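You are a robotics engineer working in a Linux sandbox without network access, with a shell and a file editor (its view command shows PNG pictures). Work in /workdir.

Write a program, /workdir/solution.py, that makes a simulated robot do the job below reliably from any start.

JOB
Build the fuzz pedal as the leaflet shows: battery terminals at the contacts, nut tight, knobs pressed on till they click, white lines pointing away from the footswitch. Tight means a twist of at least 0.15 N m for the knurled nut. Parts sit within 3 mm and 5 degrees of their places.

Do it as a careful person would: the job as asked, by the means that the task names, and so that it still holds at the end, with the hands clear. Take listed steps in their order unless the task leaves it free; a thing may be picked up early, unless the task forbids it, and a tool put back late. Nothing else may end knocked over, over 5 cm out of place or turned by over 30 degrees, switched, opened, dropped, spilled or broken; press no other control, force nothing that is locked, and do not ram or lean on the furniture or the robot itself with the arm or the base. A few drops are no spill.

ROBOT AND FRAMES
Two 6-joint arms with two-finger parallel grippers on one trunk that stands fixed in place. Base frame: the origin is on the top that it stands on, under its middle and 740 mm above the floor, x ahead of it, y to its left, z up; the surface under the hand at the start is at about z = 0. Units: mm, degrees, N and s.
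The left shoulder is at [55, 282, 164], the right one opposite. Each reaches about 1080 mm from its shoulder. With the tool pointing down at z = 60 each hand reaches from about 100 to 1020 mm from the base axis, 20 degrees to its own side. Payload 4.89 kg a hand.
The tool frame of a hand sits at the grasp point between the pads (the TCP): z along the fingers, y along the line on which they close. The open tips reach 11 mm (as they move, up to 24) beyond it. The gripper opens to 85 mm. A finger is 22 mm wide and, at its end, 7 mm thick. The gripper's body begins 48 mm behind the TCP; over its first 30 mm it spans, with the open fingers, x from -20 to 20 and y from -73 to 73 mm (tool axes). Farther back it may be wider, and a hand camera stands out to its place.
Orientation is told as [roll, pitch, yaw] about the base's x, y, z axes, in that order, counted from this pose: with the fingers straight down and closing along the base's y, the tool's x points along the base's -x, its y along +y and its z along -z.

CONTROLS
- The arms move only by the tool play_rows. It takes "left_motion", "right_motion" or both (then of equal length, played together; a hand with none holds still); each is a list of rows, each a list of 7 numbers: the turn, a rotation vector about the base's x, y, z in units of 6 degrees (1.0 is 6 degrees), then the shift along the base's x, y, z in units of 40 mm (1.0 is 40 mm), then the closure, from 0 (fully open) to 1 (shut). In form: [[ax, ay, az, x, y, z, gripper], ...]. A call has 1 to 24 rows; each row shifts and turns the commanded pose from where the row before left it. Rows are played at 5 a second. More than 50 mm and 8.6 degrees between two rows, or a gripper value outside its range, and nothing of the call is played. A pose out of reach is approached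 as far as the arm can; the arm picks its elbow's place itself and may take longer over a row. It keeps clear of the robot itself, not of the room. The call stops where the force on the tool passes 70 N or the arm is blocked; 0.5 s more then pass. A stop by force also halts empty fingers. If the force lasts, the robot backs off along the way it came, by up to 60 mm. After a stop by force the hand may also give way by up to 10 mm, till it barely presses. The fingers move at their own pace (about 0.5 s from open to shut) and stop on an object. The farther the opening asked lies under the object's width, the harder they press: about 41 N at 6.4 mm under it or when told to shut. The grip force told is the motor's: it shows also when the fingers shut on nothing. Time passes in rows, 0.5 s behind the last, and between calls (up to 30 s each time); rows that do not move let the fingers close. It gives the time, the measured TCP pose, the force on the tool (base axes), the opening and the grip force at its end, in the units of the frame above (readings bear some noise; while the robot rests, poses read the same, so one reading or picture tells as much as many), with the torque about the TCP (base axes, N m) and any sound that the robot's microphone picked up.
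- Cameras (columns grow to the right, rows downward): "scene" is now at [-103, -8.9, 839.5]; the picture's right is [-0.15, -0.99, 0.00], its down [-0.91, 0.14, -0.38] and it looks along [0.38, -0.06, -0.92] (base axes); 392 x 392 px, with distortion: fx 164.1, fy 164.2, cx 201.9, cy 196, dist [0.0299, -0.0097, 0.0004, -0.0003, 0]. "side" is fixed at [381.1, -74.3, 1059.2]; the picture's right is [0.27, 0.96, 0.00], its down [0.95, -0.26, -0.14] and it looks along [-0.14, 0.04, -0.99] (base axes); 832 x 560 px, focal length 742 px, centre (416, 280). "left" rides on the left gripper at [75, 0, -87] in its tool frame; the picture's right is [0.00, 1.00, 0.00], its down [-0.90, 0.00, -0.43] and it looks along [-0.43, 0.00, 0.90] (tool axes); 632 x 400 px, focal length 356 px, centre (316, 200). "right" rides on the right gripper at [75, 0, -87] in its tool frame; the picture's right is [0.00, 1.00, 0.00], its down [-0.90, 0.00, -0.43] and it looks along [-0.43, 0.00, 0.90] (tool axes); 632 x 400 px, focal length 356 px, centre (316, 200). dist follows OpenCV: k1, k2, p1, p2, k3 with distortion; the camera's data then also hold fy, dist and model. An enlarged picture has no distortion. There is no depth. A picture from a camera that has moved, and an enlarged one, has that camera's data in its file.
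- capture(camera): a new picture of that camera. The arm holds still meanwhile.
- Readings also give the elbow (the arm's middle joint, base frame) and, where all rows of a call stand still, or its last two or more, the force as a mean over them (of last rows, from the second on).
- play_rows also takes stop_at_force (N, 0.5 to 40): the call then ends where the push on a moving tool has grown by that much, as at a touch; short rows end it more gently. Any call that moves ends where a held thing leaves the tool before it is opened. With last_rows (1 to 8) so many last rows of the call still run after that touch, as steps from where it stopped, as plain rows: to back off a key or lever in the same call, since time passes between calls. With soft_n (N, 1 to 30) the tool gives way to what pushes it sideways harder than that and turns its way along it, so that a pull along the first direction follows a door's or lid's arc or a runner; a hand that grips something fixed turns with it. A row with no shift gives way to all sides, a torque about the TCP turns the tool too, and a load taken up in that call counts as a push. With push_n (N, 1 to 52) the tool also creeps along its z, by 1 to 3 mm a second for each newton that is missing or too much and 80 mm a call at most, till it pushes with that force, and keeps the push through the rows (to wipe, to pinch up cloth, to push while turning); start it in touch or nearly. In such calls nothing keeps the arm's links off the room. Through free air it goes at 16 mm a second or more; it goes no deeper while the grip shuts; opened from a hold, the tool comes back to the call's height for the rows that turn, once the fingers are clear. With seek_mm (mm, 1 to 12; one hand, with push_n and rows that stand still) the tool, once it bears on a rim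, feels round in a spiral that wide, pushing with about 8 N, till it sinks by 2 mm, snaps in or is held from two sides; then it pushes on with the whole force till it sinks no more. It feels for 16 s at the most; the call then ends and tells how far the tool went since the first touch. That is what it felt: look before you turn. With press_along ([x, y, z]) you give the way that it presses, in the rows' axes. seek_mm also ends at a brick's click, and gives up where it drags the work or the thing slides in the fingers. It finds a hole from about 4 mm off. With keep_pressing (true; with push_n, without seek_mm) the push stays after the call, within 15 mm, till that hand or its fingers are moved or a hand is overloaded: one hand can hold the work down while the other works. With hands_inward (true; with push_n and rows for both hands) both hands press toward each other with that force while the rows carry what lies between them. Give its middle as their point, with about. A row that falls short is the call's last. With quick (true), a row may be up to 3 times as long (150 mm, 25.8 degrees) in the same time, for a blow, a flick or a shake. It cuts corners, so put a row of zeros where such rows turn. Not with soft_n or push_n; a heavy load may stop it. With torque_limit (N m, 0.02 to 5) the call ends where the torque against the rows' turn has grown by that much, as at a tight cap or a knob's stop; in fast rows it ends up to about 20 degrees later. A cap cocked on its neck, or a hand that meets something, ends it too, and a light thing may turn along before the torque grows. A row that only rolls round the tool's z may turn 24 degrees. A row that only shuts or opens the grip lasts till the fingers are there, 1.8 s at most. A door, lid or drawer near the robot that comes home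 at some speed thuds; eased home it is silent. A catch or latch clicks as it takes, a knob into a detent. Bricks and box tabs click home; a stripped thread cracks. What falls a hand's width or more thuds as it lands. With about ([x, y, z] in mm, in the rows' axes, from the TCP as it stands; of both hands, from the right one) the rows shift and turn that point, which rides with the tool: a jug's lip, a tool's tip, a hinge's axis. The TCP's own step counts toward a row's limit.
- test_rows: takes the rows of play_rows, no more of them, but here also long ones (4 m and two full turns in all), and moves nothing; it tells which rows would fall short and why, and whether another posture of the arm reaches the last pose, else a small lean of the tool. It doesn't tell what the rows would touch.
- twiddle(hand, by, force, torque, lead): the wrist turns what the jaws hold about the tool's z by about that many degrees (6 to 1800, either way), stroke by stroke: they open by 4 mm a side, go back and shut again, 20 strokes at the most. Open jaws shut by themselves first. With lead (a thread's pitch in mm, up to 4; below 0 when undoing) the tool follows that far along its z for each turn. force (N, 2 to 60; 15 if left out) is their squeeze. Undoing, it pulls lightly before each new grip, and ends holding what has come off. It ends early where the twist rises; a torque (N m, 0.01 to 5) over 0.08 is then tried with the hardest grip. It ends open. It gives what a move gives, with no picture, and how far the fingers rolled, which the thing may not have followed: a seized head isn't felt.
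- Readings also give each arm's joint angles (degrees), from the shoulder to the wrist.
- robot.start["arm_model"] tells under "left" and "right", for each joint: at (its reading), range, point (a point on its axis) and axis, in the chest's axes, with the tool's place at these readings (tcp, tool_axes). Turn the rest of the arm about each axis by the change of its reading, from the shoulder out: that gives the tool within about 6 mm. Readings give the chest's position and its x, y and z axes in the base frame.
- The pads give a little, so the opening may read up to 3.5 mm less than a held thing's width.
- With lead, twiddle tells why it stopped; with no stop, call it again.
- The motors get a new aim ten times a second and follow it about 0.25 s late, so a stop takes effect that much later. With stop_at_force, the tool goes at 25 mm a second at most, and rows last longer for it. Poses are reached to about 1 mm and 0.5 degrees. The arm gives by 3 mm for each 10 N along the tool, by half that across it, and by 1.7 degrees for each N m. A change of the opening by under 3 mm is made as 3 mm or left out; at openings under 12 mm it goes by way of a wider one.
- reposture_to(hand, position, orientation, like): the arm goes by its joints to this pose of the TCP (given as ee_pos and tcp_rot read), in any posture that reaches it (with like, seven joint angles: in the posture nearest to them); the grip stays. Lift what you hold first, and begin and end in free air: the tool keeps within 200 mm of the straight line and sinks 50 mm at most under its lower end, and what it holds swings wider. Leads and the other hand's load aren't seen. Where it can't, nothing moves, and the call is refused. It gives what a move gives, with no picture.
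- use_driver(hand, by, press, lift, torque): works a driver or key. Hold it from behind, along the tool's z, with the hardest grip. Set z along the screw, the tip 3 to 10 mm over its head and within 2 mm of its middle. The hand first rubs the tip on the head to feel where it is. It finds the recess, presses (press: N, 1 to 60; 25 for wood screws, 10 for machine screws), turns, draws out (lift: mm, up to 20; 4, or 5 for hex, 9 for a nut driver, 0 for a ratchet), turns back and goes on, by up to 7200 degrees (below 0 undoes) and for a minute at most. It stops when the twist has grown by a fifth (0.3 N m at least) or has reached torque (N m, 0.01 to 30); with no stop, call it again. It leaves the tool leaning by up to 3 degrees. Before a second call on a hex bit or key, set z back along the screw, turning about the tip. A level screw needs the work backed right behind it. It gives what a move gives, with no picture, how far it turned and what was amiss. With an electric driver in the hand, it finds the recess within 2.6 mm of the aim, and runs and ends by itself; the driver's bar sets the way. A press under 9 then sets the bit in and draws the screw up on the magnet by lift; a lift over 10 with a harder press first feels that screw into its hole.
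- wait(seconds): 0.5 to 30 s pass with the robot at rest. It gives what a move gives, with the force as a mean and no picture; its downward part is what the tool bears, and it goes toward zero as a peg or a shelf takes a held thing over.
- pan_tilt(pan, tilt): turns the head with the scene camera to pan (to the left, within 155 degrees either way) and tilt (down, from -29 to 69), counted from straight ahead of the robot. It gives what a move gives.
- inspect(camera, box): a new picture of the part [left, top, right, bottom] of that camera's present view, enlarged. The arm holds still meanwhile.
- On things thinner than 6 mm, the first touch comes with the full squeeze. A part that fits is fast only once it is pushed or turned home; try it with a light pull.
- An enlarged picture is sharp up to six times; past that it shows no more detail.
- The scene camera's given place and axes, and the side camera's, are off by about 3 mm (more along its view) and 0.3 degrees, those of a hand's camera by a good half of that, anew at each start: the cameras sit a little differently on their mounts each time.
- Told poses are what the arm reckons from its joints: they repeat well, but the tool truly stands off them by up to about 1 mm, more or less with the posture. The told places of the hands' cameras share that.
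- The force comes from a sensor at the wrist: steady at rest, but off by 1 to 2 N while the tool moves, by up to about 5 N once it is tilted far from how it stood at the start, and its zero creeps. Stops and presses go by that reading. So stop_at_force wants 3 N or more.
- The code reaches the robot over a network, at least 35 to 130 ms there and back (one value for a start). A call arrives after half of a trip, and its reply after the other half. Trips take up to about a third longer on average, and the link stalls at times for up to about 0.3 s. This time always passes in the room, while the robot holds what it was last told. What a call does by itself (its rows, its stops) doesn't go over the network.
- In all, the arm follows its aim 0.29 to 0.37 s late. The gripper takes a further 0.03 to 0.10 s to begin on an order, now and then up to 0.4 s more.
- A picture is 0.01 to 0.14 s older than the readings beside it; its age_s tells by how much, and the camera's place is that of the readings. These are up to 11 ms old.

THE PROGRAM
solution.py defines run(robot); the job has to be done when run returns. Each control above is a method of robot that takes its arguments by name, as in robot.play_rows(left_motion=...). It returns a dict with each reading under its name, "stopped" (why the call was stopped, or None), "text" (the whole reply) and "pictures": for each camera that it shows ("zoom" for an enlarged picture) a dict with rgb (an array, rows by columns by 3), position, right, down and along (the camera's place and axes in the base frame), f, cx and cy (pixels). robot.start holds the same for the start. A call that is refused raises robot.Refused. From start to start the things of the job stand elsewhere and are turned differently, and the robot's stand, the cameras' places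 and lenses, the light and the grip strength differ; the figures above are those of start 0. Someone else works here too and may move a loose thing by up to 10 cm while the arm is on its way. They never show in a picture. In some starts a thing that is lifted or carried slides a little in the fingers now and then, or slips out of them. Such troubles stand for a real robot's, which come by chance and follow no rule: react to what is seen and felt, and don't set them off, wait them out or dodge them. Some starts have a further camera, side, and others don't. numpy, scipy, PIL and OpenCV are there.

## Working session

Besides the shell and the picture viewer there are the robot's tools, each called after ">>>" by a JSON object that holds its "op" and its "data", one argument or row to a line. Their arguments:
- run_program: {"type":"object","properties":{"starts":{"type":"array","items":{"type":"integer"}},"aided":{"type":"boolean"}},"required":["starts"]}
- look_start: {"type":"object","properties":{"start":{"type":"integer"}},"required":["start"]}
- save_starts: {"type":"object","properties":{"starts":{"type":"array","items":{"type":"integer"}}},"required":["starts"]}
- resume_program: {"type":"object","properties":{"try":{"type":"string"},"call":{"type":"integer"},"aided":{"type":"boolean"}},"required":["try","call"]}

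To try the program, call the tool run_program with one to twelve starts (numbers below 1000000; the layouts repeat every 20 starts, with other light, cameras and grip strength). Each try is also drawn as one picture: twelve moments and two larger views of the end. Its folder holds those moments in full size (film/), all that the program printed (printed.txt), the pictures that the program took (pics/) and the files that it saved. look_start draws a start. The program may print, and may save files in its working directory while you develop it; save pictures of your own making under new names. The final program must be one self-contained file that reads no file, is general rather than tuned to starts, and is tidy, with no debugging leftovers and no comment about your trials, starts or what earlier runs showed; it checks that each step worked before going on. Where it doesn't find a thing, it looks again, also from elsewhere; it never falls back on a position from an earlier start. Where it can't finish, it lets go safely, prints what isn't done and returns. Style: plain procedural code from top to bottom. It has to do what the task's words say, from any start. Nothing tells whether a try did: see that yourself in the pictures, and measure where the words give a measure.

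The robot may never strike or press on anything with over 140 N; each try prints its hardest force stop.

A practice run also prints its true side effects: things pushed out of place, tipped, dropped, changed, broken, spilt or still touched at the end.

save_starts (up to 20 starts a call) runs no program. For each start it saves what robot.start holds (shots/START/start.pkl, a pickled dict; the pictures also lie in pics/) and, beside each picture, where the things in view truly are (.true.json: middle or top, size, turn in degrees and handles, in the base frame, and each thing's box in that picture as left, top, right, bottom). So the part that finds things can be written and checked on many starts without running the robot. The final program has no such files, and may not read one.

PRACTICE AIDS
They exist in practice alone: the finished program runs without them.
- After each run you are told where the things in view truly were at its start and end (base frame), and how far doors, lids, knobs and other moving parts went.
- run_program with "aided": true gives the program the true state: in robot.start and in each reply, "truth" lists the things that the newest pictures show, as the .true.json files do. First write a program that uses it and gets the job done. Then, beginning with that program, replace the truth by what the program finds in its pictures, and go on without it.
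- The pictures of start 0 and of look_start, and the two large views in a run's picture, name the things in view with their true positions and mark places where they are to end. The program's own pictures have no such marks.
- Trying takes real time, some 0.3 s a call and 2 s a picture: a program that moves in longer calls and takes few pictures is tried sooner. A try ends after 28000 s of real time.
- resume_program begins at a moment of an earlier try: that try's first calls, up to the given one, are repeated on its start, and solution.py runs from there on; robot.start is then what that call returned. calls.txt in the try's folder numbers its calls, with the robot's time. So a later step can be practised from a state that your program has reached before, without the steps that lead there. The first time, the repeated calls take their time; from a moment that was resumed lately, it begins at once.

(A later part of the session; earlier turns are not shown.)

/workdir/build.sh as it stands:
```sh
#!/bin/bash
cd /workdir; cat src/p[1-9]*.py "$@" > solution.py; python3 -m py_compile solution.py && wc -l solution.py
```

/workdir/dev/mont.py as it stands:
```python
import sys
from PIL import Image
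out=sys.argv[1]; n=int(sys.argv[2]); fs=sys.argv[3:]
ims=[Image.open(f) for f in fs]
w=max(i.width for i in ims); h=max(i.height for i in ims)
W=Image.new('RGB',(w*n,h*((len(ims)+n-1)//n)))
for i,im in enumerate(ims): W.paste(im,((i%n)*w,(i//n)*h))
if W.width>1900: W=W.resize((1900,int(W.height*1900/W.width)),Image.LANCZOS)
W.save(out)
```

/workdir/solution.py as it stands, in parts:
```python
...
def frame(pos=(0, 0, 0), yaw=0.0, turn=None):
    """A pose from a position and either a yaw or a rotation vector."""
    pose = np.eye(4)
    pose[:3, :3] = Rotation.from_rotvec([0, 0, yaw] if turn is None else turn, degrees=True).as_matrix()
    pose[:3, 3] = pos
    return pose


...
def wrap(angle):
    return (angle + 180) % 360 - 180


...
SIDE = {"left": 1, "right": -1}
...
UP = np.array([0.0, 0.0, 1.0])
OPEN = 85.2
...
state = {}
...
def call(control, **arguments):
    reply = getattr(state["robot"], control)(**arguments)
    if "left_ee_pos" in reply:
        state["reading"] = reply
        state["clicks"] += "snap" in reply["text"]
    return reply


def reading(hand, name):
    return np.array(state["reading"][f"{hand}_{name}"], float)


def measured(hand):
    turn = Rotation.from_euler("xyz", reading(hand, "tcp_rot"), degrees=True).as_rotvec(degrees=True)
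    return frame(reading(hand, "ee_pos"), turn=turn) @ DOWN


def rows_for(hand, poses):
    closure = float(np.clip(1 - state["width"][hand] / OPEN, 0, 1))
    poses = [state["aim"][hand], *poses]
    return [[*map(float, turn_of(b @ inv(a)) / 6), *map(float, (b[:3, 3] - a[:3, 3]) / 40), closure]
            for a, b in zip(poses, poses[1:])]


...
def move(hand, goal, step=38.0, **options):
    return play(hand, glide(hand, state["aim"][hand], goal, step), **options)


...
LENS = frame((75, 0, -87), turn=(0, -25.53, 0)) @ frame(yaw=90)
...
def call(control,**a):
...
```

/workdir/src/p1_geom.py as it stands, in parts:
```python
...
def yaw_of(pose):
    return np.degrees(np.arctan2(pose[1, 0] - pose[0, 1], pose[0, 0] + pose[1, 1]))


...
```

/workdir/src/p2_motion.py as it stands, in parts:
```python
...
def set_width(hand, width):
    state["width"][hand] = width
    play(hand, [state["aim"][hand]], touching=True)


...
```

```bash
cd /workdir; sed -n '/install nut/,$p' runs/024_start42/trace.txt | cut -c1-175 | head -90
```

```text
132 > install nut (0.0 -38.0 38.6|0.0 t0.0) t=126
132  > pick_up left nut (0.0 0.0 25.6|60.0 t0.0) 23.5 43.5 t=126
136   exam nut share 0.81 score 0.93 (357.2 54.6 0.0|-0.0 t0.0) n140  moved 1.7 0.0  v047 err [ 0.2 -0.4 -0.5] -7.0 tt0
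138   . l 3 stop=6 (356.7 54.4 54.7|59.9 t0.1) F [0.2, 0.0, 0.2] Tz -0.01 w 44.1 0.0  
139   . l 10 stop=6 (356.8 54.5 24.7|59.9 t0.2) F [0.1, -0.1, 0.6] Tz -0.01 w 44.1 0.1  
140   exam nut share 0.84 score 0.93 (356.9 53.9 0.0|-0.0 t0.0) n140  moved 0.7 0.0  v048 err [-0.1 -1.1 -0.5] -7.0 tt0
142   exam nut share 0.86 score 0.92 (356.6 54.2 -0.0|-0.0 t0.0) n117  moved 0.5 0.0  v049 err [-0.4 -0.8 -0.5] -7.0 tt0
143  > put_on left (0.0 -38.0 38.6|0.0 t0.0) t=140
146   exam chassis share 0.71 score 0.80 (449.4 114.3 -0.0|-160.1 t0.0) n381  moved 0.5 0.1  v050 err [ 1.4  0.3 -0. ] -0.1 tt0
147   exam nut share 0.29 score 0.23 (445.6 91.0 112.6|-159.9 t0.2) n117 held moved 3.0 0.0 FAIL v051 err [0.6 1.  3.1] -7.9 tt0
147   < check_hold left = False
147  < put_on = False
147  > put_aside left t=145
147   > put_down left (390.0 -90.0 0.0|-159.9 t0.0) t=145
150    . l 12 stop=4 (389.4 -90.0 25.1|-99.9 t0.2) F [-0.1, 0.0, 1.0] Tz -0.01 w 23.4 33.4 STOP stopped in row 11 (left hand): the force on the tool changed 
152  > pick_up left nut (0.0 0.0 25.6|60.0 t0.0) 23.5 43.5 t=153
156   exam nut share 0.80 score 0.93 (389.5 -90.4 0.0|-159.8 t0.0) n140  moved 0.6 0.0  v052 err [ 0.5  0.6 -0.5] -7.8 tt0
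158   . l 3 stop=6 (389.7 -90.2 55.9|-99.9 t0.3) F [-0.2, -0.1, 0.6] Tz -0.01 w 43.8 0.0  
159   . l 11 stop=6 (389.6 -90.0 25.7|-99.9 t0.2) F [0.0, -0.2, 0.6] Tz -0.01 w 43.8 0.1  
160   exam nut share 0.84 score 0.93 (389.7 -89.7 0.0|-159.8 t0.0) n140  moved 0.7 0.0  v053 err [ 0.7  1.3 -0.5] -7.8 tt0
162   exam nut share 0.92 score 0.92 (389.9 -89.9 -0.0|-159.8 t0.0) n117  moved 0.3 0.0  v054 err [ 0.9  1.1 -0.5] -7.8 tt0
163  > put_on left (0.0 -38.0 38.6|0.0 t0.0) t=164
166   exam chassis share 0.75 score 0.79 (449.4 114.3 -0.0|-160.2 t0.0) n381  moved 0.0 0.1  v055 err [ 1.4  0.3 -0. ] -0.2 tt0
167   exam nut share 0.33 score 0.20 (444.9 90.3 115.1|-160.3 t0.4) n116 held moved 5.7 0.0 FAIL v056 err [-0.1  1.4  5.6] -8.3 tt0
167   < check_hold left = False
167  < put_on = False
167  > put_aside left t=167
167   > put_down left (390.0 -90.0 0.0|-160.3 t0.0) t=167
170    . l 12 stop=4 (389.0 -90.3 26.0|-100.4 t0.2) F [0.0, -0.2, 0.9] Tz -0.01 w 23.4 34.1 STOP stopped in row 12 (left hand): the force on the tool changed 
172  > pick_up left nut (0.0 0.0 25.6|60.0 t0.0) 23.5 43.5 t=174
176   exam nut share 0.81 score 0.93 (389.2 -90.8 0.0|-160.3 t0.0) n140  moved 0.7 0.0  v057 err [ 0.2  0.2 -0.5] -8.3 tt0
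178   . l 3 stop=6 (389.5 -91.0 56.1|-100.4 t0.2) F [-0.1, -0.2, 0.5] Tz 0.0 w 43.8 0.2  
179   . l 11 stop=6 (389.5 -90.4 25.6|-100.4 t0.1) F [0.0, -0.3, 0.7] Tz -0.02 w 43.8 0.1  
180   exam nut share 0.85 score 0.93 (389.2 -90.0 0.0|-160.3 t0.0) n140  moved 0.8 0.0  v058 err [ 0.2  1.  -0.5] -8.3 tt0
182   exam nut share 0.90 score 0.92 (389.7 -90.2 0.0|-160.3 t0.0) n117  moved 0.5 0.0  v059 err [ 0.7  0.8 -0.5] -8.3 tt0
183  > put_on left (0.0 -38.0 38.6|0.0 t0.0) t=185
186   exam chassis share 0.76 score 0.78 (449.2 114.4 -0.0|-160.2 t0.0) n383  moved 0.2 0.0  v060 err [ 1.2  0.4 -0. ] -0.2 tt0
187   exam nut share 0.32 score 0.21 (444.7 90.6 112.3|-160.3 t0.0) n117 held moved 2.6 0.0 FAIL v061 err [-0.3  1.6  2.8] -8.3 tt0
187   < check_hold left = False
187  < put_on = False
187  > put_aside left t=188
187   > put_down left (390.0 -90.0 0.0|-160.3 t0.0) t=188
190    . l 12 stop=4 (389.7 -89.8 25.4|-100.4 t0.1) F [0.2, -0.2, 1.1] Tz -0.01 w 23.4 33.3 STOP stopped in row 12 (left hand): the force on the tool changed 
192  > pick_up left nut (0.0 0.0 25.6|60.0 t0.0) 23.5 43.5 t=195
196   exam nut share 0.77 score 0.93 (390.1 -89.9 0.0|-160.3 t0.0) n140  moved 0.4 0.0  v062 err [ 0.1  0.1 -0.5] -8.3 tt0
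198   . l 3 stop=6 (390.3 -90.1 55.9|-100.4 t0.1) F [0.1, -0.2, 0.3] Tz -0.01 w 43.8 0.2  
199   . l 11 stop=6 (390.1 -89.9 25.8|-100.4 t0.1) F [0.2, -0.2, 0.1] Tz 0.0 w 43.8 0.1  
200   exam nut share 0.87 score 0.93 (390.1 -89.7 0.0|-160.3 t0.0) n140  moved 0.2 0.0  v063 err [ 0.1  0.3 -0.5] -8.3 tt0
202   exam nut share 0.93 score 0.92 (390.2 -89.8 -0.0|-160.3 t0.0) n117  moved 0.2 0.0  v064 err [ 0.2  0.2 -0.5] -9.3 tt0
203  > put_on left (0.0 -38.0 38.6|0.0 t0.0) t=206
206   exam chassis share 0.72 score 0.78 (449.2 114.3 -0.0|-160.2 t0.0) n381  moved 0.1 0.0  v065 err [ 1.2  0.3 -0. ] -0.2 tt0
207   exam nut share 0.91 score 0.27 (444.6 90.9 109.1|-160.3 t0.1) n117 held moved 0.0 0.0 FAIL v066 err [ 0.6  0.9 -0.4] -9.3 tt0
207   < check_hold left = False
207  < put_on = False
207  > put_aside left t=208
207   > put_down left (390.0 -90.0 0.0|-160.3 t0.0) t=208
210    . l 12 stop=4 (389.7 -89.7 25.9|-100.4 t0.1) F [0.2, 0.2, 0.9] Tz -0.01 w 23.4 34.0 STOP stopped in row 12 (left hand): the force on the tool changed 
212  > pick_up left nut (0.0 0.0 25.6|60.0 t0.0) 23.5 43.5 t=216
216   exam nut share 0.76 score 0.93 (390.2 -89.8 0.0|-160.3 t0.0) n140  moved 0.4 0.0  v067 err [ 0.2  0.2 -0.5] -9.3 tt0
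218   . l 3 stop=6 (390.2 -89.9 55.9|-100.4 t0.1) F [0.1, -0.1, 0.6] Tz -0.01 w 43.8 0.0  
219   . l 11 stop=6 (390.0 -89.6 26.1|-100.4 t0.1) F [0.2, -0.4, 0.5] Tz 0.0 w 43.8 0.1  
220   exam nut share 0.88 score 0.93 (390.2 -89.5 0.0|-160.3 t0.0) n140  moved 0.3 0.0  v068 err [ 0.2  0.5 -0.5] -9.3 tt0
222   exam nut share 0.91 score 0.92 (390.1 -89.6 -0.0|-160.3 t0.0) n116  moved 0.1 0.0  v069 err [ 0.1  0.4 -0.5] -9.3 tt0
223  > put_on left (0.0 -38.0 38.6|0.0 t0.0) t=227
226   exam chassis share 0.77 score 0.77 (449.1 114.4 -0.1|-160.2 t0.0) n381  moved 0.2 0.0  v070 err [ 1.1  0.4 -0.1] -0.2 tt0
227   exam nut share 0.31 score 0.20 (444.9 90.0 111.7|-160.3 t0.1) n116 held moved 2.6 0.0 FAIL v071 err [-0.1  1.   3.2] -9.3 tt0
227   < check_hold left = False
227  < put_on = False
227  > put_aside left t=230
227   > put_down left (390.0 -90.0 0.0|-160.3 t0.0) t=230
230    . l 12 stop=4 (390.0 -90.2 26.2|-99.9 t0.1) F [0.2, 0.0, 0.7] Tz 0.0 w 23.4 34.1 STOP stopped in row 12 (left hand): the force on the tool changed 
232  > pick_up left nut (0.0 0.0 25.6|60.0 t0.0) 23.5 43.5 t=237
236   exam nut share 0.79 score 0.93 (390.3 -90.5 0.0|-160.3 t0.0) n140  moved 0.4 0.0  v072 err [ 0.3  0.5 -0.5] -9.3 tt0
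238   . l 4 stop=6 (391.1 -90.6 55.1|-100.4 t0.1) F [0.0, 0.0, 0.2] Tz 0.0 w 43.8 0.1  
239   . l 10 stop=6 (391.1 -90.6 25.1|-100.4 t0.1) F [0.1, 0.2, 0.3] Tz 0.0 w 43.8 0.1  
240   exam nut share 0.84 score 0.93 (390.1 -90.0 0.0|-160.3 t0.0) n140  moved 0.5 0.0  v073 err [ 0.1  1.  -0.5] -9.3 tt0
242   exam nut share 0.87 score 0.92 (391.3 -89.9 -0.0|-160.3 t0.0) n114  moved 1.2 0.0  v074 err [ 0.3  1.1 -0.5] -13.3 tt1
243  > put_on left (0.0 -38.0 38.6|0.0 t0.0) t=249
246   exam chassis share 0.75 score 0.77 (449.2 114.2 -0.1|-160.2 t0.0) n379  moved 0.3 0.1  v075 err [ 1.2  0.2 -0.1] -0.2 tt0
247   exam nut share 0.33 score 0.18 (444.8 90.8 115.1|-160.3 t0.0) n114 held moved 5.8 0.0 FAIL v076 err [-0.2  0.8  5.6] -13.3 tt1
247   < check_hold left = False
247  < put_on = False
247  > put_aside left t=251
247   > put_down left (390.0 -90.0 0.0|-160.3 t0.0) t=251
250    . l 12 stop=4 (389.6 -90.7 25.3|-100.4 t0.1) F [-0.2, -0.2, 0.9] Tz -0.01 w 23.1 33.6 STOP stopped in row 11 (left hand): the force on the tool changed 
252  > pick_up left nut (0.0 0.0 25.6|60.0 t0.0) 23.5 43.5 t=259
256   exam nut share 0.81 score 0.93 (390.0 -90.1 0.0|-160.3 t0.0) n140  moved 0.3 0.0  v077 err [ 0.   0.9 -0.5] -13.3 tt0
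258   . l 3 stop=6 (390.5 -90.3 55.4|-100.4 t0.1) F [0.4, 0.3, 0.5] Tz -0.01 w 43.0 0.2  
259   . l 10 stop=6 (390.7 -90.4 25.3|-100.4 t0.1) F [0.2, -0.7, 0.3] Tz 0.0 w 43.0 0.1  
260   exam nut share 0.85 score 0.93 (390.0 -89.9 0.0|-160.3 t0.0) n140  moved 0.3 0.0  v078 err [-0.   1.1 -0.5] -13.3 tt0
```

```bash
cd /workdir; python3 dev/mont.py /tmp/m.png 3 runs/024_start40/v0{90,92,94,95}.jpg runs/024_start42/v0{51,66}.jpg; grep -n -B6 -A6 "70 N\|force on the tool pass" runs/024_start41/trace.txt | cut -c1-175 | head -40; grep -c . runs/024_start41/trace.txt; grep -n "FAIL\|False" runs/024_start41/trace.txt | cut -c1-150
```

```text
112-239   . l 7 stop=4 (197.0 -31.2 75.0|-56.3 t0.1) F [-0.2, 0.1, 0.5] Tz -0.01 w 17.7 0.1  
113-241   . l 24 push=32 (198.0 -35.2 71.3|-86.3 t0.8) F [-2.1, -6.4, 29.5] Tz 0.2 w 19.5 2.4  
114-242   . l 1 (197.1 -32.3 72.0|-86.3 t0.2) F [-0.4, -0.2, 0.6] Tz -0.02 w 17.7 0.2 STOP stopped in row 1 (left hand): the held thing left the tool;  
115-245   . l 24 push=40 (197.9 -35.7 72.0|-86.1 t0.6) F [-4.1, -2.1, 39.0] Tz 0.29 w 15.6 1.4  
116-249   . l 24 push=48 (197.9 -35.3 72.1|-86.1 t0.6) F [-6.2, -0.4, 51.6] Tz 0.27 w 12.9 8.9  
117-250   . l 1 (196.9 -31.4 72.0|-86.5 t0.1) F [-0.3, 0.5, -0.3] Tz -0.01 w 18.9 0.1 STOP stopped in row 1 (left hand): the held thing left the tool;  
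118:253   . l 24 push=48 (196.6 -31.7 71.9|-56.5 t0.1) F [-0.1, 0.8, 1.9] Tz -0.01 w 17.1 0.1 STOP stopped in row 8 (left hand): the force on the tool passed i 
119-259   exam chassis share 0.71 score 0.81 (217.6 -63.3 -0.1|-147.6 t0.0) n479  moved 0.1 0.7  v064 err [-0.3  1.7 -0.1] -0.6 tt0
120-262   . l 7 stop=4 (197.1 -31.7 75.2|-56.5 t0.1) F [-0.8, 0.2, 0.9] Tz 0.03 w 17.7 0.0  
121-264   . l 24 push=48 (198.1 -35.3 71.4|-86.3 t0.8) F [-5.6, -1.5, 48.2] Tz 0.17 w 20.4 3.5  
122-265   . l 1 (197.7 -32.4 72.0|-86.3 t0.4) F [-0.5, -0.7, 0.8] Tz -0.01 w 17.7 0.1 STOP stopped in row 1 (left hand): the held thing left the tool;  
123-268   . l 24 push=48 (198.5 -36.0 71.7|-86.2 t0.5) F [-5.0, -0.7, 54.4] Tz 0.23 w 18.3 9.5  
124-269   . l 1 (197.4 -31.7 72.6|-86.5 t0.1) F [-0.8, -0.7, 0.2] Tz 0.0 w 18.0 0.1 STOP stopped in row 1 (left hand): the held thing left the tool;  
211
```

View /tmp/m.png

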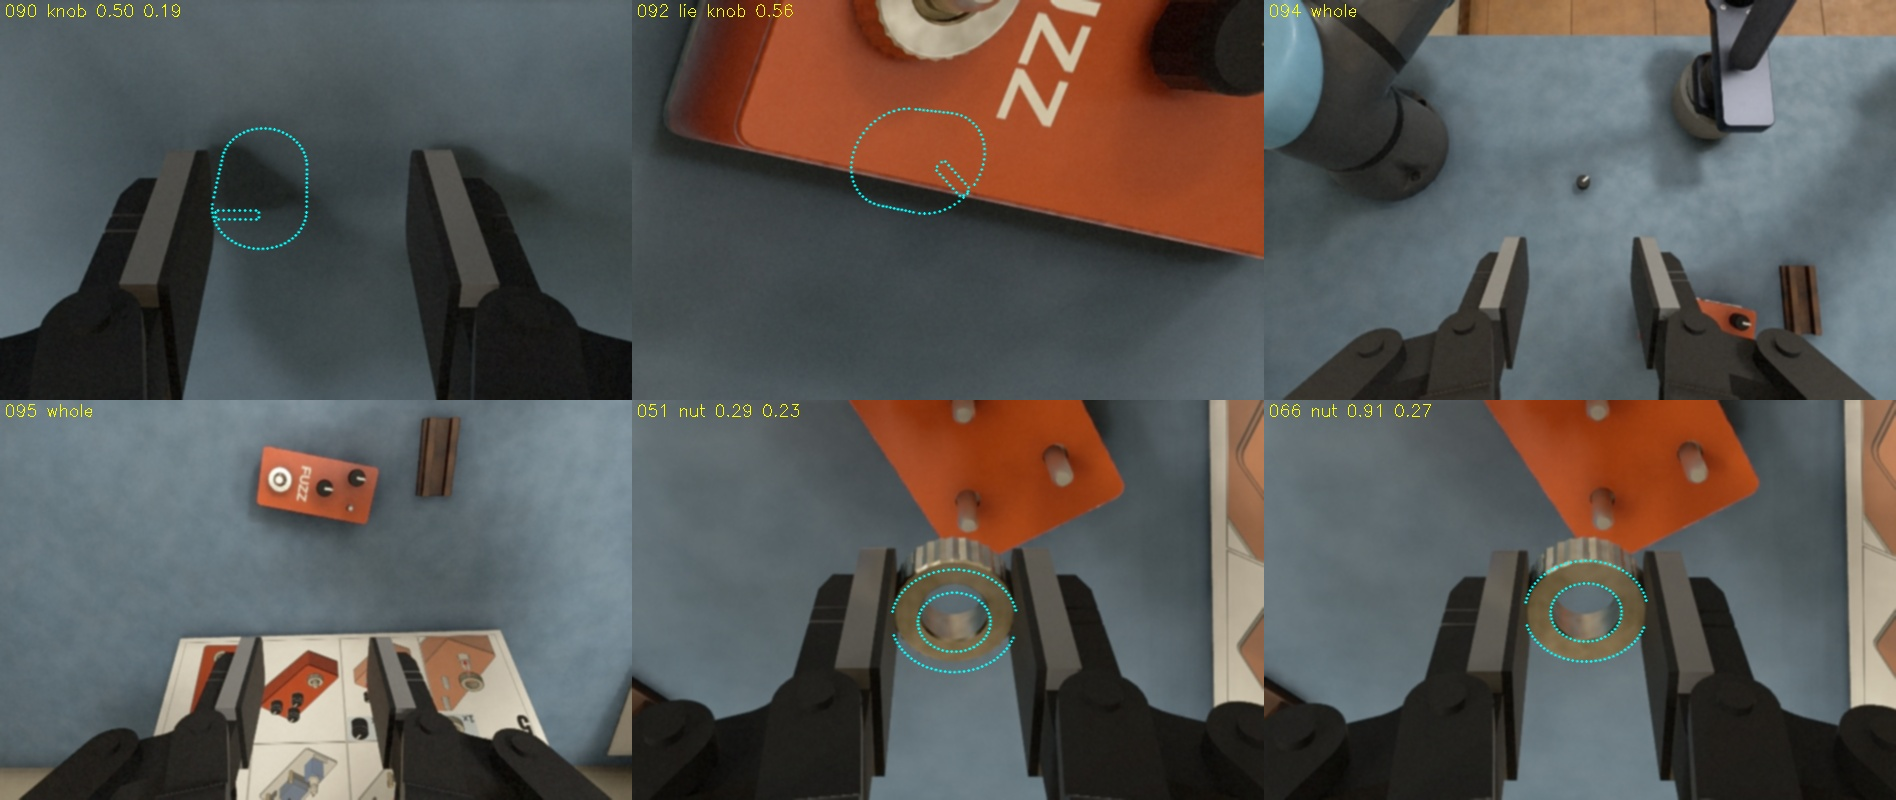

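```bash
cd /workdir; sed -n '/> tighten/,/install knob/p' runs/024_start41/trace.txt | cut -c1-165; sed -n 232,243p runs/024_start41/calls.txt | cut -c1-140;  sed -n '/> tighten/,/install knob/p' runs/024_start40/trace.txt | grep "push=[345]" | cut -c1-165
```

```text
171  > tighten left nut (0.0 -38.0 38.6|0.0 t0.0) t=167
176   exam chassis share 0.67 score 0.78 (216.3 -64.1 -0.1|-147.2 t0.0) n479  moved 2.9 0.1  v060 err [-0.7 -1.1 -0.1] -0.2 tt0
179   . l 5 stop=4 (196.3 -31.6 79.9|93.5 t0.2) F [-0.1, 0.4, 0.4] Tz 0.01 w 18.3 0.1  
181   . l 24 push=23 torq=0.1 (196.9 -32.2 76.4|173.3 t0.4) F [-1.9, 3.8, 22.2] Tz 0.03 w 20.4 2.6  
182   . l 1 (196.4 -31.4 77.2|173.3 t0.3) F [0.4, -0.1, 1.0] Tz 0.0 w 18.3 0.0 STOP stopped in row 1 (left hand): the held thing left the tool;  
186   . l 24 push=23 torq=0.1 (197.1 -32.1 75.8|173.8 t0.2) F [-1.5, 3.4, 21.4] Tz 0.01 w 20.1 2.0  
191   . l 24 push=23 torq=0.1 (196.9 -32.4 75.1|173.6 t0.1) F [-1.9, 4.2, 22.0] Tz 0.04 w 20.1 2.5  
198   exam chassis share 0.65 score 0.76 (216.3 -64.7 -0.1|-147.1 t0.0) n473  moved 0.6 0.1  v061 err [-1.7 -1.7 -0.1] -0.1 tt0
201   . l 6 stop=4 (195.4 -32.3 77.4|93.5 t0.2) F [0.1, 0.6, 0.7] Tz 0.02 w 18.3 0.0  
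203   . l 24 push=23 torq=0.1 (196.1 -33.0 74.4|173.8 t0.1) F [-2.0, 3.0, 20.5] Tz -0.03 w 18.9 0.7  
208   . l 24 push=23 torq=0.1 (196.0 -33.1 73.6|173.4 t0.1) F [-2.5, 2.9, 20.7] Tz 0.0 w 19.5 1.4  
213   . l 24 push=23 torq=0.1 (196.5 -33.6 72.7|173.6 t0.3) F [0.7, 3.7, 22.2] Tz 0.02 w 20.1 1.5  
220   exam chassis share 0.66 score 0.73 (216.7 -65.7 -0.1|-147.2 t0.0) n476  moved 1.1 0.1  v062 err [-1.3 -1.7 -0.1] -0.2 tt0
223   . l 7 stop=4 (195.4 -34.2 75.5|93.6 t0.2) F [-0.5, 0.5, 0.1] Tz 0.03 w 18.3 0.0  
225   . l 24 push=23 torq=0.1 (196.7 -33.3 72.0|173.6 t0.3) F [0.8, 6.7, 21.9] Tz 0.02 w 19.5 3.2  
226   . l 1 (195.8 -33.3 72.8|173.6 t0.3) F [0.1, 0.2, 1.4] Tz 0.01 w 17.7 0.1 STOP stopped in row 1 (left hand): the held thing left the tool;  
230   . l 24 push=23 torq=0.1 (196.6 -34.8 71.7|-132.1 t0.1) F [-0.8, -0.5, 1.3] Tz -0.01 w 17.7 0.2 STOP stopped in row 21 (left hand): the torque grew by the amoun
236   exam chassis share 0.76 score 0.85 (217.6 -63.2 -0.1|-146.9 t0.0) n480  moved 2.6 0.3  v063 err [-0.4  0.8 -0.1] -0.9 tt0
239   . l 7 stop=4 (197.0 -31.2 75.0|-56.3 t0.1) F [-0.2, 0.1, 0.5] Tz -0.01 w 17.7 0.1  
241   . l 24 push=32 (198.0 -35.2 71.3|-86.3 t0.8) F [-2.1, -6.4, 29.5] Tz 0.2 w 19.5 2.4  
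242   . l 1 (197.1 -32.3 72.0|-86.3 t0.2) F [-0.4, -0.2, 0.6] Tz -0.02 w 17.7 0.2 STOP stopped in row 1 (left hand): the held thing left the tool;  
245   . l 24 push=40 (197.9 -35.7 72.0|-86.1 t0.6) F [-4.1, -2.1, 39.0] Tz 0.29 w 15.6 1.4  
249   . l 24 push=48 (197.9 -35.3 72.1|-86.1 t0.6) F [-6.2, -0.4, 51.6] Tz 0.27 w 12.9 8.9  
250   . l 1 (196.9 -31.4 72.0|-86.5 t0.1) F [-0.3, 0.5, -0.3] Tz -0.01 w 18.9 0.1 STOP stopped in row 1 (left hand): the held thing left the tool;  
253   . l 24 push=48 (196.6 -31.7 71.9|-56.5 t0.1) F [-0.1, 0.8, 1.9] Tz -0.01 w 17.1 0.1 STOP stopped in row 8 (left hand): the force on the tool passed i 
259   exam chassis share 0.71 score 0.81 (217.6 -63.3 -0.1|-147.6 t0.0) n479  moved 0.1 0.7  v064 err [-0.3  1.7 -0.1] -0.6 tt0
262   . l 7 stop=4 (197.1 -31.7 75.2|-56.5 t0.1) F [-0.8, 0.2, 0.9] Tz 0.03 w 17.7 0.0  
264   . l 24 push=48 (198.1 -35.3 71.4|-86.3 t0.8) F [-5.6, -1.5, 48.2] Tz 0.17 w 20.4 3.5  
265   . l 1 (197.7 -32.4 72.0|-86.3 t0.4) F [-0.5, -0.7, 0.8] Tz -0.01 w 17.7 0.1 STOP stopped in row 1 (left hand): the held thing left the tool;  
268   . l 24 push=48 (198.5 -36.0 71.7|-86.2 t0.5) F [-5.0, -0.7, 54.4] Tz 0.23 w 18.3 9.5  
269   . l 1 (197.4 -31.7 72.6|-86.5 t0.1) F [-0.8, -0.7, 0.2] Tz 0.0 w 18.0 0.1 STOP stopped in row 1 (left hand): the held thing left the tool;  
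272   . l 24 push=48 (198.3 -34.9 71.2|-86.0 t0.7) F [-5.9, 0.4, 50.0] Tz 0.21 w 22.8 7.0  
273   . l 1 (197.2 -31.0 71.8|-86.5 t0.1) F [0.1, -0.3, 0.7] Tz -0.02 w 17.7 0.1 STOP stopped in row 1 (left hand): the held thing left the tool;  
276   . l 24 push=48 (198.4 -34.7 71.0|-86.0 t0.5) F [-3.8, 1.9, 50.9] Tz 0.24 w 20.4 8.5  
277   . l 1 (196.9 -31.4 72.5|-86.5 t0.3) F [-0.3, 0.1, 0.0] Tz 0.02 w 17.7 0.1 STOP stopped in row 1 (left hand): the held thing left the tool;  
280  < tighten = True
280  > sits left nut (0.0 -38.0 38.6|0.0 t0.0) 180 t=402
283   exam chassis share 0.59 score 0.83 (219.4 -63.9 -0.1|-148.6 t0.0) n500  moved 1.8 1.1  v065 err [ 0.4  1.1 -0.1] -0.6 tt0
284   exam nut share 0.98 score 0.78 (199.6 -31.5 38.4|-148.6 t0.0) n131  moved 0.2 0.0  v066 err [ 0.6  1.5 -0.1] 137.4 tt0
284 > install knob (0.0 8.0 41.3|0.0 t0.0) t=403
232 316.1 s play_rows
233 316.9 s play_rows
234 317.2 s test_rows
235 320.1 s play_rows
236 320.2 s inspect
237 320.4 s test_rows
238 321.7 s play_rows
239 323.8 s play_rows
240 324.6 s play_rows
241 330.1 s play_rows
242 331.4 s play_rows
243 332.3 s play_rows
250   . l 24 push=32 (276.3 -81.4 71.9|-82.1 t0.5) F [-3.0, -3.1, 31.7] Tz 0.18 w 14.4 2.8  
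254   . l 24 push=40 (274.7 -82.2 71.9|-81.9 t0.5) F [-6.2, -3.3, 39.1] Tz 0.27 w 16.7 3.5  
258   . l 24 push=48 (275.1 -81.8 72.0|-81.8 t0.9) F [-5.1, -3.6, 48.1] Tz 0.39 w 15.6 4.2  
262   . l 24 push=48 (275.4 -81.9 71.9|-81.9 t0.7) F [-4.7, -2.7, 49.5] Tz 0.26 w 15.6 4.8  
```

```bash
cd /workdir; cp solution.py /tmp/sol_full.py; cat > dev/x1.py <<'EOF'


def setup(robot,hand='left'):
    state.update(robot=robot,reading=robot.start,hand=hand,held=None,clicks=0,parts=[],clutter=np.zeros((0,3)),leaflets=cKDTree([(2000,0,0)]),lens=dict.fromkeys(SIDE,LENS),width=dict.fromkeys(SIDE,OPEN))
    state['aim']={h:measured(h) for h in SIDE}; state['width'][hand]=reading(hand,'width')
def rel():
    T=call('capture',camera='left')['truth']; d={q['name']:q for q in T}
    n=d['knurled nut']; c=d.get('pedal chassis') or d['pedal shell']
    return 'nut %s %.0f chassis %.0f rel %.0f'%(n['centre'],n['yaw'],c['yaw'],wrap(n['yaw']-c['yaw'])),np.array(n['centre'],float)
def show(tag):
    r=state['reading']; print(tag,np.round(r['left_ee_pos'],1),np.round(r['left_tcp_rot'],1),'F',r['left_contact_force'],'T',r['left_ft_torque'],'w',r['left_width'],r['left_gripper_force'],(r['stopped'] or '')[:50])
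def raw(poses,**o):
    call('play_rows',left_motion=rows_for('left',poses),**o); state['aim']['left']=poses[-1] if not state['reading']['stopped'] else measured('left')
def run(robot):
    setup(robot); state['width']['left']=18
    s,c=rel(); print(s); show('start')
    base=measured('left'); out=np.r_[base[:2,3]-(60,420),0]; out/=norm(out)
    for depth,comp in ((10,0),(15,0),(15,.2),(19,.2),(22,.2),(22,.2)):
        move('left',base); show('above')
        down=[frame(-out*comp*depth*k/8-(3+depth*k/8)*UP)@base for k in range(0,9)]
        raw(down+down[-1:]*2); show('d%d c%.1f'%(depth,comp))
        a=state['aim']['left']
        raw([a@frame(yaw=min(3*k,15)) for k in range(1,8)]); show(' half')
        raw([a@frame(yaw=min(15+3*k,30)) for k in range(1,8)]); show(' turned')
        raw([base@frame(yaw=30)]*2); state['aim']['left']=measured('left')
        print(rel()[0])
EOF
./build.sh dev/x1.py
```

```text
1302 solution.py
```

>>> {"op": "resume_program", "data": {
  "try": "runs/024_start41",
  "call": 239,
  "aided": true
}}

```text
start 41: the program ran to its end; ended at 385 s after 37 calls; force stops 0; side effects: none; picture: runs/025_start41/film.png
truly, at the start (base frame, mm): pedal chassis middle [217.0, -62.0, 29.0], turned -146.0 degrees; block battery middle [161.0, 146.0, 9.0], turned -68.0 degrees; circuit board middle [327.0, 163.0, 15.0], turned -133.0 degrees; pedal shell middle [415.0, -75.0, 16.0], turned -29.0 degrees; knurled nut middle [417.0, 37.0, 5.0], turned -118.0 degrees; pointer knob middle [196.0, -315.0, 8.0], turned -154.0 degrees; pointer knob middle [417.0, -223.0, 8.0], turned 58.0 degrees; pointer knob middle [234.0, -170.0, 8.0], turned 164.0 degrees; pedal leaflet middle [624.0, -132.0, 133.0], turned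 -89.0 degrees; pickup cover middle [378.0, 370.0, 10.0], turned -87.0 degrees; board rest middle [303.0, 45.0, 8.0], turned -90.0 degrees
truly, at the end (base frame, mm): pedal chassis middle [218.0, -64.0, 29.0], turned -148.0 degrees; block battery middle [228.0, -81.0, 15.0], turned -148.0 degrees; circuit board middle [228.0, -82.0, 40.0], turned -148.0 degrees; pedal shell middle [217.0, -64.0, 22.0], turned -148.0 degrees; knurled nut middle [198.0, -32.0, 43.0], turned 75.0 degrees; pointer knob middle [196.0, -315.0, 8.0], turned -154.0 degrees; pointer knob middle [417.0, -223.0, 8.0], turned 58.0 degrees; pointer knob middle [234.0, -170.0, 8.0], turned 164.0 degrees; board rest middle [303.0, 45.0, 8.0], turned -90.0 degrees; pole holder middle [273.0, 370.0, 7.0], turned -90.0 degrees; pedal leaflet middle [624.0, -132.0, 133.0], turned -89.0 degrees
.13, 0.12] w 18.9 1.4 
 turned [198.4 -34.9  71.6] [ -0.5  -0.5 -86.2] F [-1.2, -5.2, 21.8] T [-0.18, 0.19, 0.12] w 18.9 1.5 
nut [197.0, -33.0, 43.0] 86 chassis -147 rel -127
above [198.1 -31.4  75.2] [  0.   -0.1 -56.4] F [-0.3, 0.1, 0.0] T [-0.02, -0.08, 0.01] w 17.7 0.1 
d15 c0.0 [197.4 -31.8  71.2] [ -0.4  -0.2 -56.5] F [-8.2, 7.5, 39.8] T [0.06, 0.26, 0.01] w 20.4 4.5 
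 half [198.7 -34.1  71.5] [ -0.4  -0.8 -70.8] F [-4.7, 0.0, 37.3] T [-0.12, 0.23, 0.21] w 20.4 3.7 
 turned [198.3 -36.4  71.6] [ -0.4  -1.  -86. ] F [-4.9, -6.9, 35.3] T [-0.12, 0.34, 0.24] w 20.1 3.1 
nut [197.0, -32.0, 43.0] 82 chassis -147 rel -131
above [197.6 -31.1  74.3] [  0.2  -0.2 -56.3] F [-0.8, -0.8, -0.1] T [0.09, -0.12, -0.01] w 17.7 0.0 
d15 c0.2 [196.8 -31.2  71.3] [ -0.2  -0.6 -56.4] F [-4.2, 2.0, 38.0] T [-0.07, 0.12, 0.02] w 20.1 3.8 
 half [198.  -32.4  71.4] [ -0.2  -0.9 -70.8] F [-1.8, -3.6, 37.8] T [-0.15, 0.16, 0.22] w 20.1 3.8 
 turned [197.3 -32.5  71.9] [  0.2  -0.6 -86.1] F [-2.3, -4.0, 32.6] T [-0.03, -0.03, 0.06] w 15.6 0.1 
nut [197.0, -32.0, 43.0] 81 chassis -147 rel -132
above [196.9 -30.7  74.7] [  0.3   0.1 -56.4] F [-1.0, 0.1, -0.1] T [-0.03, -0.16, 0.01] w 17.7 0.1 
d19 c0.2 [197.6 -31.   71.2] [ -0.6  -0.7 -56.4] F [-6.5, 1.6, 46.7] T [-0.1, 0.24, 0.06] w 21.9 6.9 
 half [198.2 -32.2  70.7] [ -0.1  -1.1 -71. ] F [-2.0, -4.2, 41.5] T [0.01, 0.01, 0.22] w 24.3 7.9 
 turned [198.7 -32.4  72.1] [ -0.1  -0.9 -81.1] F [-4.5, 1.6, 5.6] T [-0.05, 0.17, -0.01] w 11.7 2.5 stopped in row 4 (left hand): the held thing left 
nut [198.0, -32.0, 43.0] 76 chassis -148 rel -136
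above [196.7 -31.8  74.3] [  0.3   0.  -56.1] F [0.1, -0.3, 0.0] T [0.05, 0.0, 0.0] w 17.7 0.0 
d22 c0.2 [194.9 -29.1  53. ] [ -0.1  -0.2 -56.3] F [-3.1, -4.7, 10.7] T [-0.03, -0.1, 0.02] w 63.9 5.2 
 half [195.2 -28.3  52.5] [ -0.2  -0.2 -71.1] F [-1.3, -1.1, 8.9] T [-0.03, -0.08, 0.06] w 63.3 3.2 
 turned [196.  -27.9  52.9] [  0.1  -0.1 -86.2] F [0.2, 0.9, 9.7] T [0.0, -0.2, 0.1] w 62.4 3.1 
nut [197.0, -32.0, 43.0] 76 chassis -148 rel -136
above [196.4 -31.6  74.6] [ -0.1   0.1 -56.2] F [-0.3, 0.5, -0.2] T [-0.1, -0.07, -0.01] w 17.7 0.1 
d22 c0.2 [195.8 -29.1  53.2] [  0.   -0.3 -56.5] F [-3.7, -5.5, 9.9] T [-0.03, -0.11, -0.02] w 64.8 5.0 
 half [195.7 -28.   53.5] [  0.5  -0.2 -71.1] F [-1.4, -0.3, 9.6] T [0.09, -0.15, 0.07] w 60.9 3.6 
 turned [196.2 -27.7  53. ] [  0.5  -0.1 -86.2] F [-0.6, 0.8, 9.2] T [0.0, -0.19, 0.09] w 61.2 3.3 
nut [197.0, -32.0, 43.0] 76 chassis -148 rel -136
```

```bash
cd /workdir; head -8 runs/025_start41/printed.txt; ls runs; grep -l "twiddle" runs/*/solution.py
```

```text
nut [197.0, -33.0, 43.0] 93 chassis -146 rel -121
start [197.1 -31.3  74.8] [  0.1   0.  -56.3] F [-0.2, 0.1, 0.5] T [-0.03, -0.07, -0.01] w 17.7 0.0 
above [197.1 -31.3  74.9] [  0.1   0.  -56.3] F [-0.3, 0.2, 0.5] T [-0.04, -0.07, -0.02] w 17.7 0.1 
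d10 c0.0 [196.7 -31.5  71.7] [ -0.1   0.  -56.3] F [-4.6, 6.3, 24.5] T [0.03, 0.04, 0.0] w 19.2 2.6 
 half [198.1 -33.2  71.6] [ -0.3  -0.1 -71.1] F [-1.9, 0.9, 26.0] T [-0.11, 0.13, 0.12] w 18.9 1.4 
 turned [198.4 -34.9  71.6] [ -0.5  -0.5 -86.2] F [-1.2, -5.2, 21.8] T [-0.18, 0.19, 0.12] w 18.9 1.5 
nut [197.0, -33.0, 43.0] 86 chassis -147 rel -127
above [198.1 -31.4  75.2] [  0.   -0.1 -56.4] F [-0.3, 0.1, 0.0] T [-0.02, -0.08, 0.01] w 17.7 0.1 
002_start0
003_start0
004_start0
005_start0
006_start8
006_start9
007_start20
007_start21
007_start22
007_start23
007_start24
007_start25
007_start26
007_start27
007_start28
007_start29
008_start0
009_start0
010_start0
011_start0
012_start0
013_start0
014_start30
014_start31
014_start32
014_start33
014_start34
014_start35
014_start36
014_start37
014_start38
014_start39
015_start0
015_start37
016_start0
017_start0
018_start0
019_start0
020_start0
021_start0
022_start0
023_start0
024_start40
024_start41
024_start42
025_start41
runs/009_start0/solution.py
```

```bash
cd /workdir
python3 - <<'EOF'
s=open('/workdir/dev/x1.py').read()
open('/workdir/dev/xlib.py','w').write(s[:s.index('def run(')].replace("return 'nut %s %.0f chassis %.0f rel %.0f'%(n['centre'],n['yaw'],c['yaw'],wrap(n['yaw']-c['yaw']))","return 'nut %s chassis %.0f rel %.0f'%(n['centre'],c['yaw'],wrap(n['yaw']-c['yaw']))").replace("print(tag,np.round(r['left_ee_pos'],1),np.round(r['left_tcp_rot'],1),'F',r['left_contact_force'],'T',r['left_ft_torque'],","print(tag,*np.round(r['left_ee_pos'],1),'F',*r['left_contact_force'],'Tz',r['left_ft_torque'][2],"))
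EOF
cat > dev/x2.py <<'EOF'
def run(robot):
    setup(robot); 
    T=call('capture',camera='left')['truth']; print([q for q in T if q['name']=='knurled nut'])
    base=measured('left'); out=np.r_[base[:2,3]-(60,420),0]; out/=norm(out)
    set_width('left',13.5); show('w')
    for depth,comp in ((15,.25),(19,.25),(22,.25),(25,.25)):
        move('left',base)
        down=[frame(-out*comp*depth*k/8-(3+depth*k/8)*UP)@base for k in range(0,9)]
        raw(down+down[-1:]*2); show('d%d'%(depth))
        a=state['aim']['left']
        for i in range(3):
            if not state['reading']['stopped']: raw([a@frame(yaw=15*i+min(3*k,15)) for k in range(1,8)]); show(' t')
        raw([base@frame(yaw=yaw_of(inv(base)@measured('left')))]*2); state['aim']['left']=measured('left')
        print(rel()[0])
EOF
./build.sh dev/xlib.py dev/x2.py
```

```text
1303 solution.py
```

>>> {"op": "resume_program", "data": {
  "try": "runs/024_start41",
  "call": 239,
  "aided": true
}}

```text
start 41: the program ran to its end; ended at 368 s after 28 calls; force stops 0; side effects: none; picture: runs/026_start41/film.png
truly, at the start (base frame, mm): pedal chassis middle [217.0, -62.0, 29.0], turned -146.0 degrees; block battery middle [161.0, 146.0, 9.0], turned -68.0 degrees; circuit board middle [327.0, 163.0, 15.0], turned -133.0 degrees; pedal shell middle [415.0, -75.0, 16.0], turned -29.0 degrees; knurled nut middle [417.0, 37.0, 5.0], turned -118.0 degrees; pointer knob middle [196.0, -315.0, 8.0], turned -154.0 degrees; pointer knob middle [417.0, -223.0, 8.0], turned 58.0 degrees; pointer knob middle [234.0, -170.0, 8.0], turned 164.0 degrees; pedal leaflet middle [624.0, -132.0, 133.0], turned -89.0 degrees; pickup cover middle [378.0, 370.0, 10.0], turned -87.0 degrees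; board rest middle [303.0, 45.0, 8.0], turned -90.0 degrees
truly, at the end (base frame, mm): pedal chassis middle [216.0, -64.0, 29.0], turned -151.0 degrees; circuit board middle [226.0, -82.0, 40.0], turned -151.0 degrees; pedal shell middle [215.0, -64.0, 22.0], turned -151.0 degrees; knurled nut middle [197.0, -31.0, 43.0], turned 69.0 degrees; pointer knob middle [196.0, -315.0, 8.0], turned -154.0 degrees; pointer knob middle [417.0, -223.0, 8.0], turned 58.0 degrees; pointer knob middle [234.0, -170.0, 8.0], turned 164.0 degrees; board rest middle [303.0, 45.0, 8.0], turned -90.0 degrees; pole holder middle [273.0, 370.0, 7.0], turned -90.0 degrees; pedal leaflet middle [624.0, -132.0, 133.0], turned -89.0 degrees
[{'name': 'knurled nut', 'centre': [197.0, -33.0, 43.0], 'size': [24.0, 24.0, 9.0], 'yaw': 93.0, 'tilt': 0, 'foot_top_z': [39.0, 48.0]}]
w 197.1 -31.3 74.7 F -0.1 0.0 0.5 Tz -0.02 w 13.5 0.1 
d15 197.4 -30.9 72.1 F -3.4 2.7 37.9 Tz 0.0 w 14.4 1.0 
 t 197.8 -31.7 71.9 F -2.0 0.9 37.5 Tz 0.26 w 14.4 1.2 
 t 197.3 -33.2 71.8 F -1.6 -4.9 34.7 Tz 0.27 w 14.4 1.2 
 t 197.7 -33.0 71.8 F -5.1 -4.8 35.9 Tz 0.27 w 15.3 3.3 
nut [197.0, -33.0, 43.0] chassis -147 rel -134
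d19 197.4 -30.5 71.9 F -1.1 -1.9 46.3 Tz 0.0 w 15.3 2.9 
 t 197.7 -32.0 71.8 F -0.8 -6.5 46.0 Tz 0.29 w 15.3 2.3 
 t 197.3 -32.9 72.0 F -3.2 -9.3 44.8 Tz 0.33 w 15.3 2.4 
 t 196.8 -33.3 72.0 F -7.1 -10.6 45.3 Tz 0.33 w 15.3 2.8 
nut [197.0, -32.0, 43.0] chassis -149 rel -136
d22 197.3 -30.2 71.7 F -2.7 0.5 55.0 Tz 0.03 w 15.6 3.6 
 t 197.8 -32.0 71.9 F -0.9 -6.8 53.5 Tz 0.37 w 15.6 3.4 
 t 197.5 -32.9 71.7 F -4.2 -10.4 52.9 Tz 0.34 w 15.9 3.5 
 t 197.1 -33.3 71.8 F -6.3 -10.9 54.8 Tz 0.4 w 15.3 3.1 
nut [197.0, -31.0, 43.0] chassis -151 rel -139
d25 198.0 -30.6 71.7 F -1.4 -0.1 62.1 Tz 0.0 w 16.5 4.3 
 t 198.1 -31.6 72.3 F -1.1 1.2 4.1 Tz 0.02 w 12.9 0.0 stopped in row 6 (left hand): the held thing left 
nut [197.0, -31.0, 43.0] chassis -151 rel -140
```

```bash
cd /workdir; head -4 runs/026_start41/printed.txt
```

```text
[{'name': 'knurled nut', 'centre': [197.0, -33.0, 43.0], 'size': [24.0, 24.0, 9.0], 'yaw': 93.0, 'tilt': 0, 'foot_top_z': [39.0, 48.0]}]
w 197.1 -31.3 74.7 F -0.1 0.0 0.5 Tz -0.02 w 13.5 0.1 
d15 197.4 -30.9 72.1 F -3.4 2.7 37.9 Tz 0.0 w 14.4 1.0 
 t 197.8 -31.7 71.9 F -2.0 0.9 37.5 Tz 0.26 w 14.4 1.2 
```

```bash
cd /workdir; for r in 017 018 019 020 021 022; do echo "== $r"; wc -l runs/${r}_start0/printed.txt; done; cat dev/t6.py dev/t6lib.py | cut -c1-220; cut -c1-150 runs/021_start0/printed.txt | head -60
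```

```text
== 017
6 runs/017_start0/printed.txt
== 018
6 runs/018_start0/printed.txt
== 019
7 runs/019_start0/printed.txt
== 020
13 runs/020_start0/printed.txt
== 021
12 runs/021_start0/printed.txt
== 022
24 runs/022_start0/printed.txt
def run(robot):
    setup(robot); h='left'; state['width'][h]=18
    P=frame((281,-37,-0.4),-11.5)
    move(h,raised(state['aim'][h],45)); set_width(h,40)
    for n,(kx,ky,kyaw,pot) in enumerate([(317,-127,-83,(0,8)),(210,-210,67,(15,38))]):
        K=frame((kx,ky,0),kyaw)
        move(h,tool_pose((kx,ky,110),kyaw-90)); v=look(h)
        t=[q for q in call('capture',camera=h)['truth'] if q['name']=='pointer knob']; q=min(t,key=lambda q:norm(np.array(q['centre'][:2])-[kx,ky])); K=frame((*q['centre'][:2],0),q['yaw'])
        G=tool_pose((0,0,6+24.2),-90 if n else 90)
        held=pick(h,'knob',K,G,17,36); held=held_fit(h,'knob',held)
        T=P@frame((*pot,38.6))@inv(held)
        move(h,P@frame((0,25*(-1 if not n else 1)+10,130))@frame(yaw=yaw_of(inv(P)@T@DOWN))@DOWN); P,v=see(h,'ped',P,blockers=[(SHAPES['knob'],measured(h)@held)])
        T=P@frame((*pot,38.6))@inv(held); print('T',ps(T@DOWN))
        move(h,raised(T,40)); move(h,raised(T,18)); snap('above',look(h,corners('knob',measured(h)@held,25)),[(SHAPES['ped'],P,()),(SHAPES['knob'],measured(h)@held,())])
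        out=[]
        for i in range(20):
            r=call('play_rows',left_motion=[[0,0,0,0,0,-1/40,1-9/OPEN]]+[[0]*6+[1-9/OPEN]]*2); out.append('%.1f:%.0f'%((measured(h)@held)[2,3],r['left_contact_force'][2])); txt()
            if r['left_contact_force'][2]>17: break
        print(' '.join(out)); state['aim'][h]=measured(h)
        snap('on',look(h,corners('knob',measured(h)@held,25)),[(SHAPES['ped'],P,()),(SHAPES['knob'],measured(h)@held,())])
        call('play_rows',left_motion=[[0,0,0,0,0,.4*r['left_contact_force'][2]/40,1-9/OPEN]]); state['aim'][h]=measured(h)
        set_width(h,26); move(h,raised(state['aim'][h],25)); set_width(h,0)
        move(h,raised(state['aim'][h],-25),step=2,stop_at_force=4); out=[]
        for i in range(14):
            r=call('play_rows',left_motion=[[0,0,0,0,0,-1.5/40,1]]+[[0]*6+[1]]*2); out.append('%.1f:%.0f'%(measured(h)[2,3]-23.6-16.5,r['left_contact_force'][2])); txt()
            if r['left_contact_force'][2]>38: break
        print(' '.join(out)); call('play_rows',left_motion=[[0,0,0,0,0,.5,1]]*3); state['aim'][h]=measured(h); set_width(h,40)
        snap('done',look(h,corners('ped',P)),[])

def txt(): 
    t=state['reading']['text']; t=' | '.join(l for l in t.split('\n') if not l.startswith(('left_','right_','chest','head','clock','left joints','right joints','stopped')))
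    if t: print('   >>',t)
def sh(h,tag=''):
    r=state['reading']; print(tag,r[h+'_ee_pos'],r[h+'_tcp_rot'][2],r[h+'_contact_force'],r[h+'_ft_torque'][2],r[h+'_width'],r[h+'_gripper_force'],'STOP' if r.get('stopped') else '',end=' ')
def tr(h):
    t=call('capture',camera=h)['truth']; t={q['name']:q['yaw'] for q in t}; print('rel',wrap(t['knurled nut']-t['pedal chassis']),t['pedal chassis'])
def roll(h,by,step,still=0,after=0,**kw):
    g=1-state['width'][h]/OPEN; n=int(abs(by)/step+.999)
    return call('play_rows',**{h+'_motion':[[0]*6+[g]]*still+[[0,0,by/n/6,0,0,0,g]]*n+[[0]*6+[g]]*after},**kw)
def setup(robot):
    init(robot); h='left'
    state['lens'][h]=frame((73.8,.42,-87.62))@frame(turn=turn_of(NOM))@frame(turn=(0,0,.09))
    SHAPES['ped']=shifted(SHAPES['shell'],np.array([0,0,5.6]))+SHAPES['chassis'][4:6]+shifted(SHAPES['board'][6:12],np.array([0,21,24.6]))
 see nut  (271.40 -73.33 38.25 | -11.2 t0.0) 0.91
20 [271.2, -75.3, 71.2] 63.1 [-3.7, -1.9, 21.0] 0.13 18.9 1.1  [0.1, 0.2] [0.13, 0.26] rel -37.0 -11.0
30 [270.3, -74.0, 71.4] 47.3 [-6.7, -4.4, 28.4] 0.17 18.5 2.1  [-0.2, 0.3] [0.13, 0.29] rel -43.0 -11.0
40 [270.0, -74.2, 71.4] 31.2 [-14.2, -4.1, 39.5] 0.26 18.9 2.7  [-0.2, 0.3] [0.22, 0.43] rel -47.0 -11.0
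48 [271.4, -73.1, 71.6] 15.5 [-15.6, -2.3, 47.1] 0.39 14.8 2.5  [-0.3, 0.3] [0.28, 0.37] rel -49.0 -11.0
48 [272.2, -72.1, 71.5] -0.6 [-14.1, 1.5, 47.9] 0.33 14.4 2.4  [-0.3, 0.2] [0.15, 0.31] rel -51.0 -11.0
48 [272.8, -72.2, 71.4] -16.4 [-9.2, 3.6, 48.3] 0.28 15.6 2.9  [-0.3, 0.0] [0.23, 0.27] rel -51.0 -11.0
48 [272.2, -73.6, 71.6] -32.3 [-5.8, 6.2, 47.1] 0.42 15.6 3.4  [0.3, -0.5] [0.4, 0.1] rel -52.0 -11.0
48 [272.0, -73.7, 71.6] -48.3 [-5.3, 6.1, 47.2] 0.39 15.6 3.0  [0.1, -0.5] [0.33, 0.11] rel -52.0 -11.0
48 [272.4, -74.1, 71.5] -56.0 [-0.5, -1.1, 1.9] -0.01 17.6 0.0 STOP [-0.3, -0.3] [0.13, -0.02] rel -52.0 -11.0
48 [272.4, -75.0, 71.2] -71.1 [-2.5, 4.7, 47.6] 0.35 17.6 5.2  [0.3, -0.5] [0.38, 0.24] rel -52.0 -11.0
 [271.1, -72.9, 72.6] -71.9 [0.3, -0.7, -0.1] 0.02 18.9 0.1  
```

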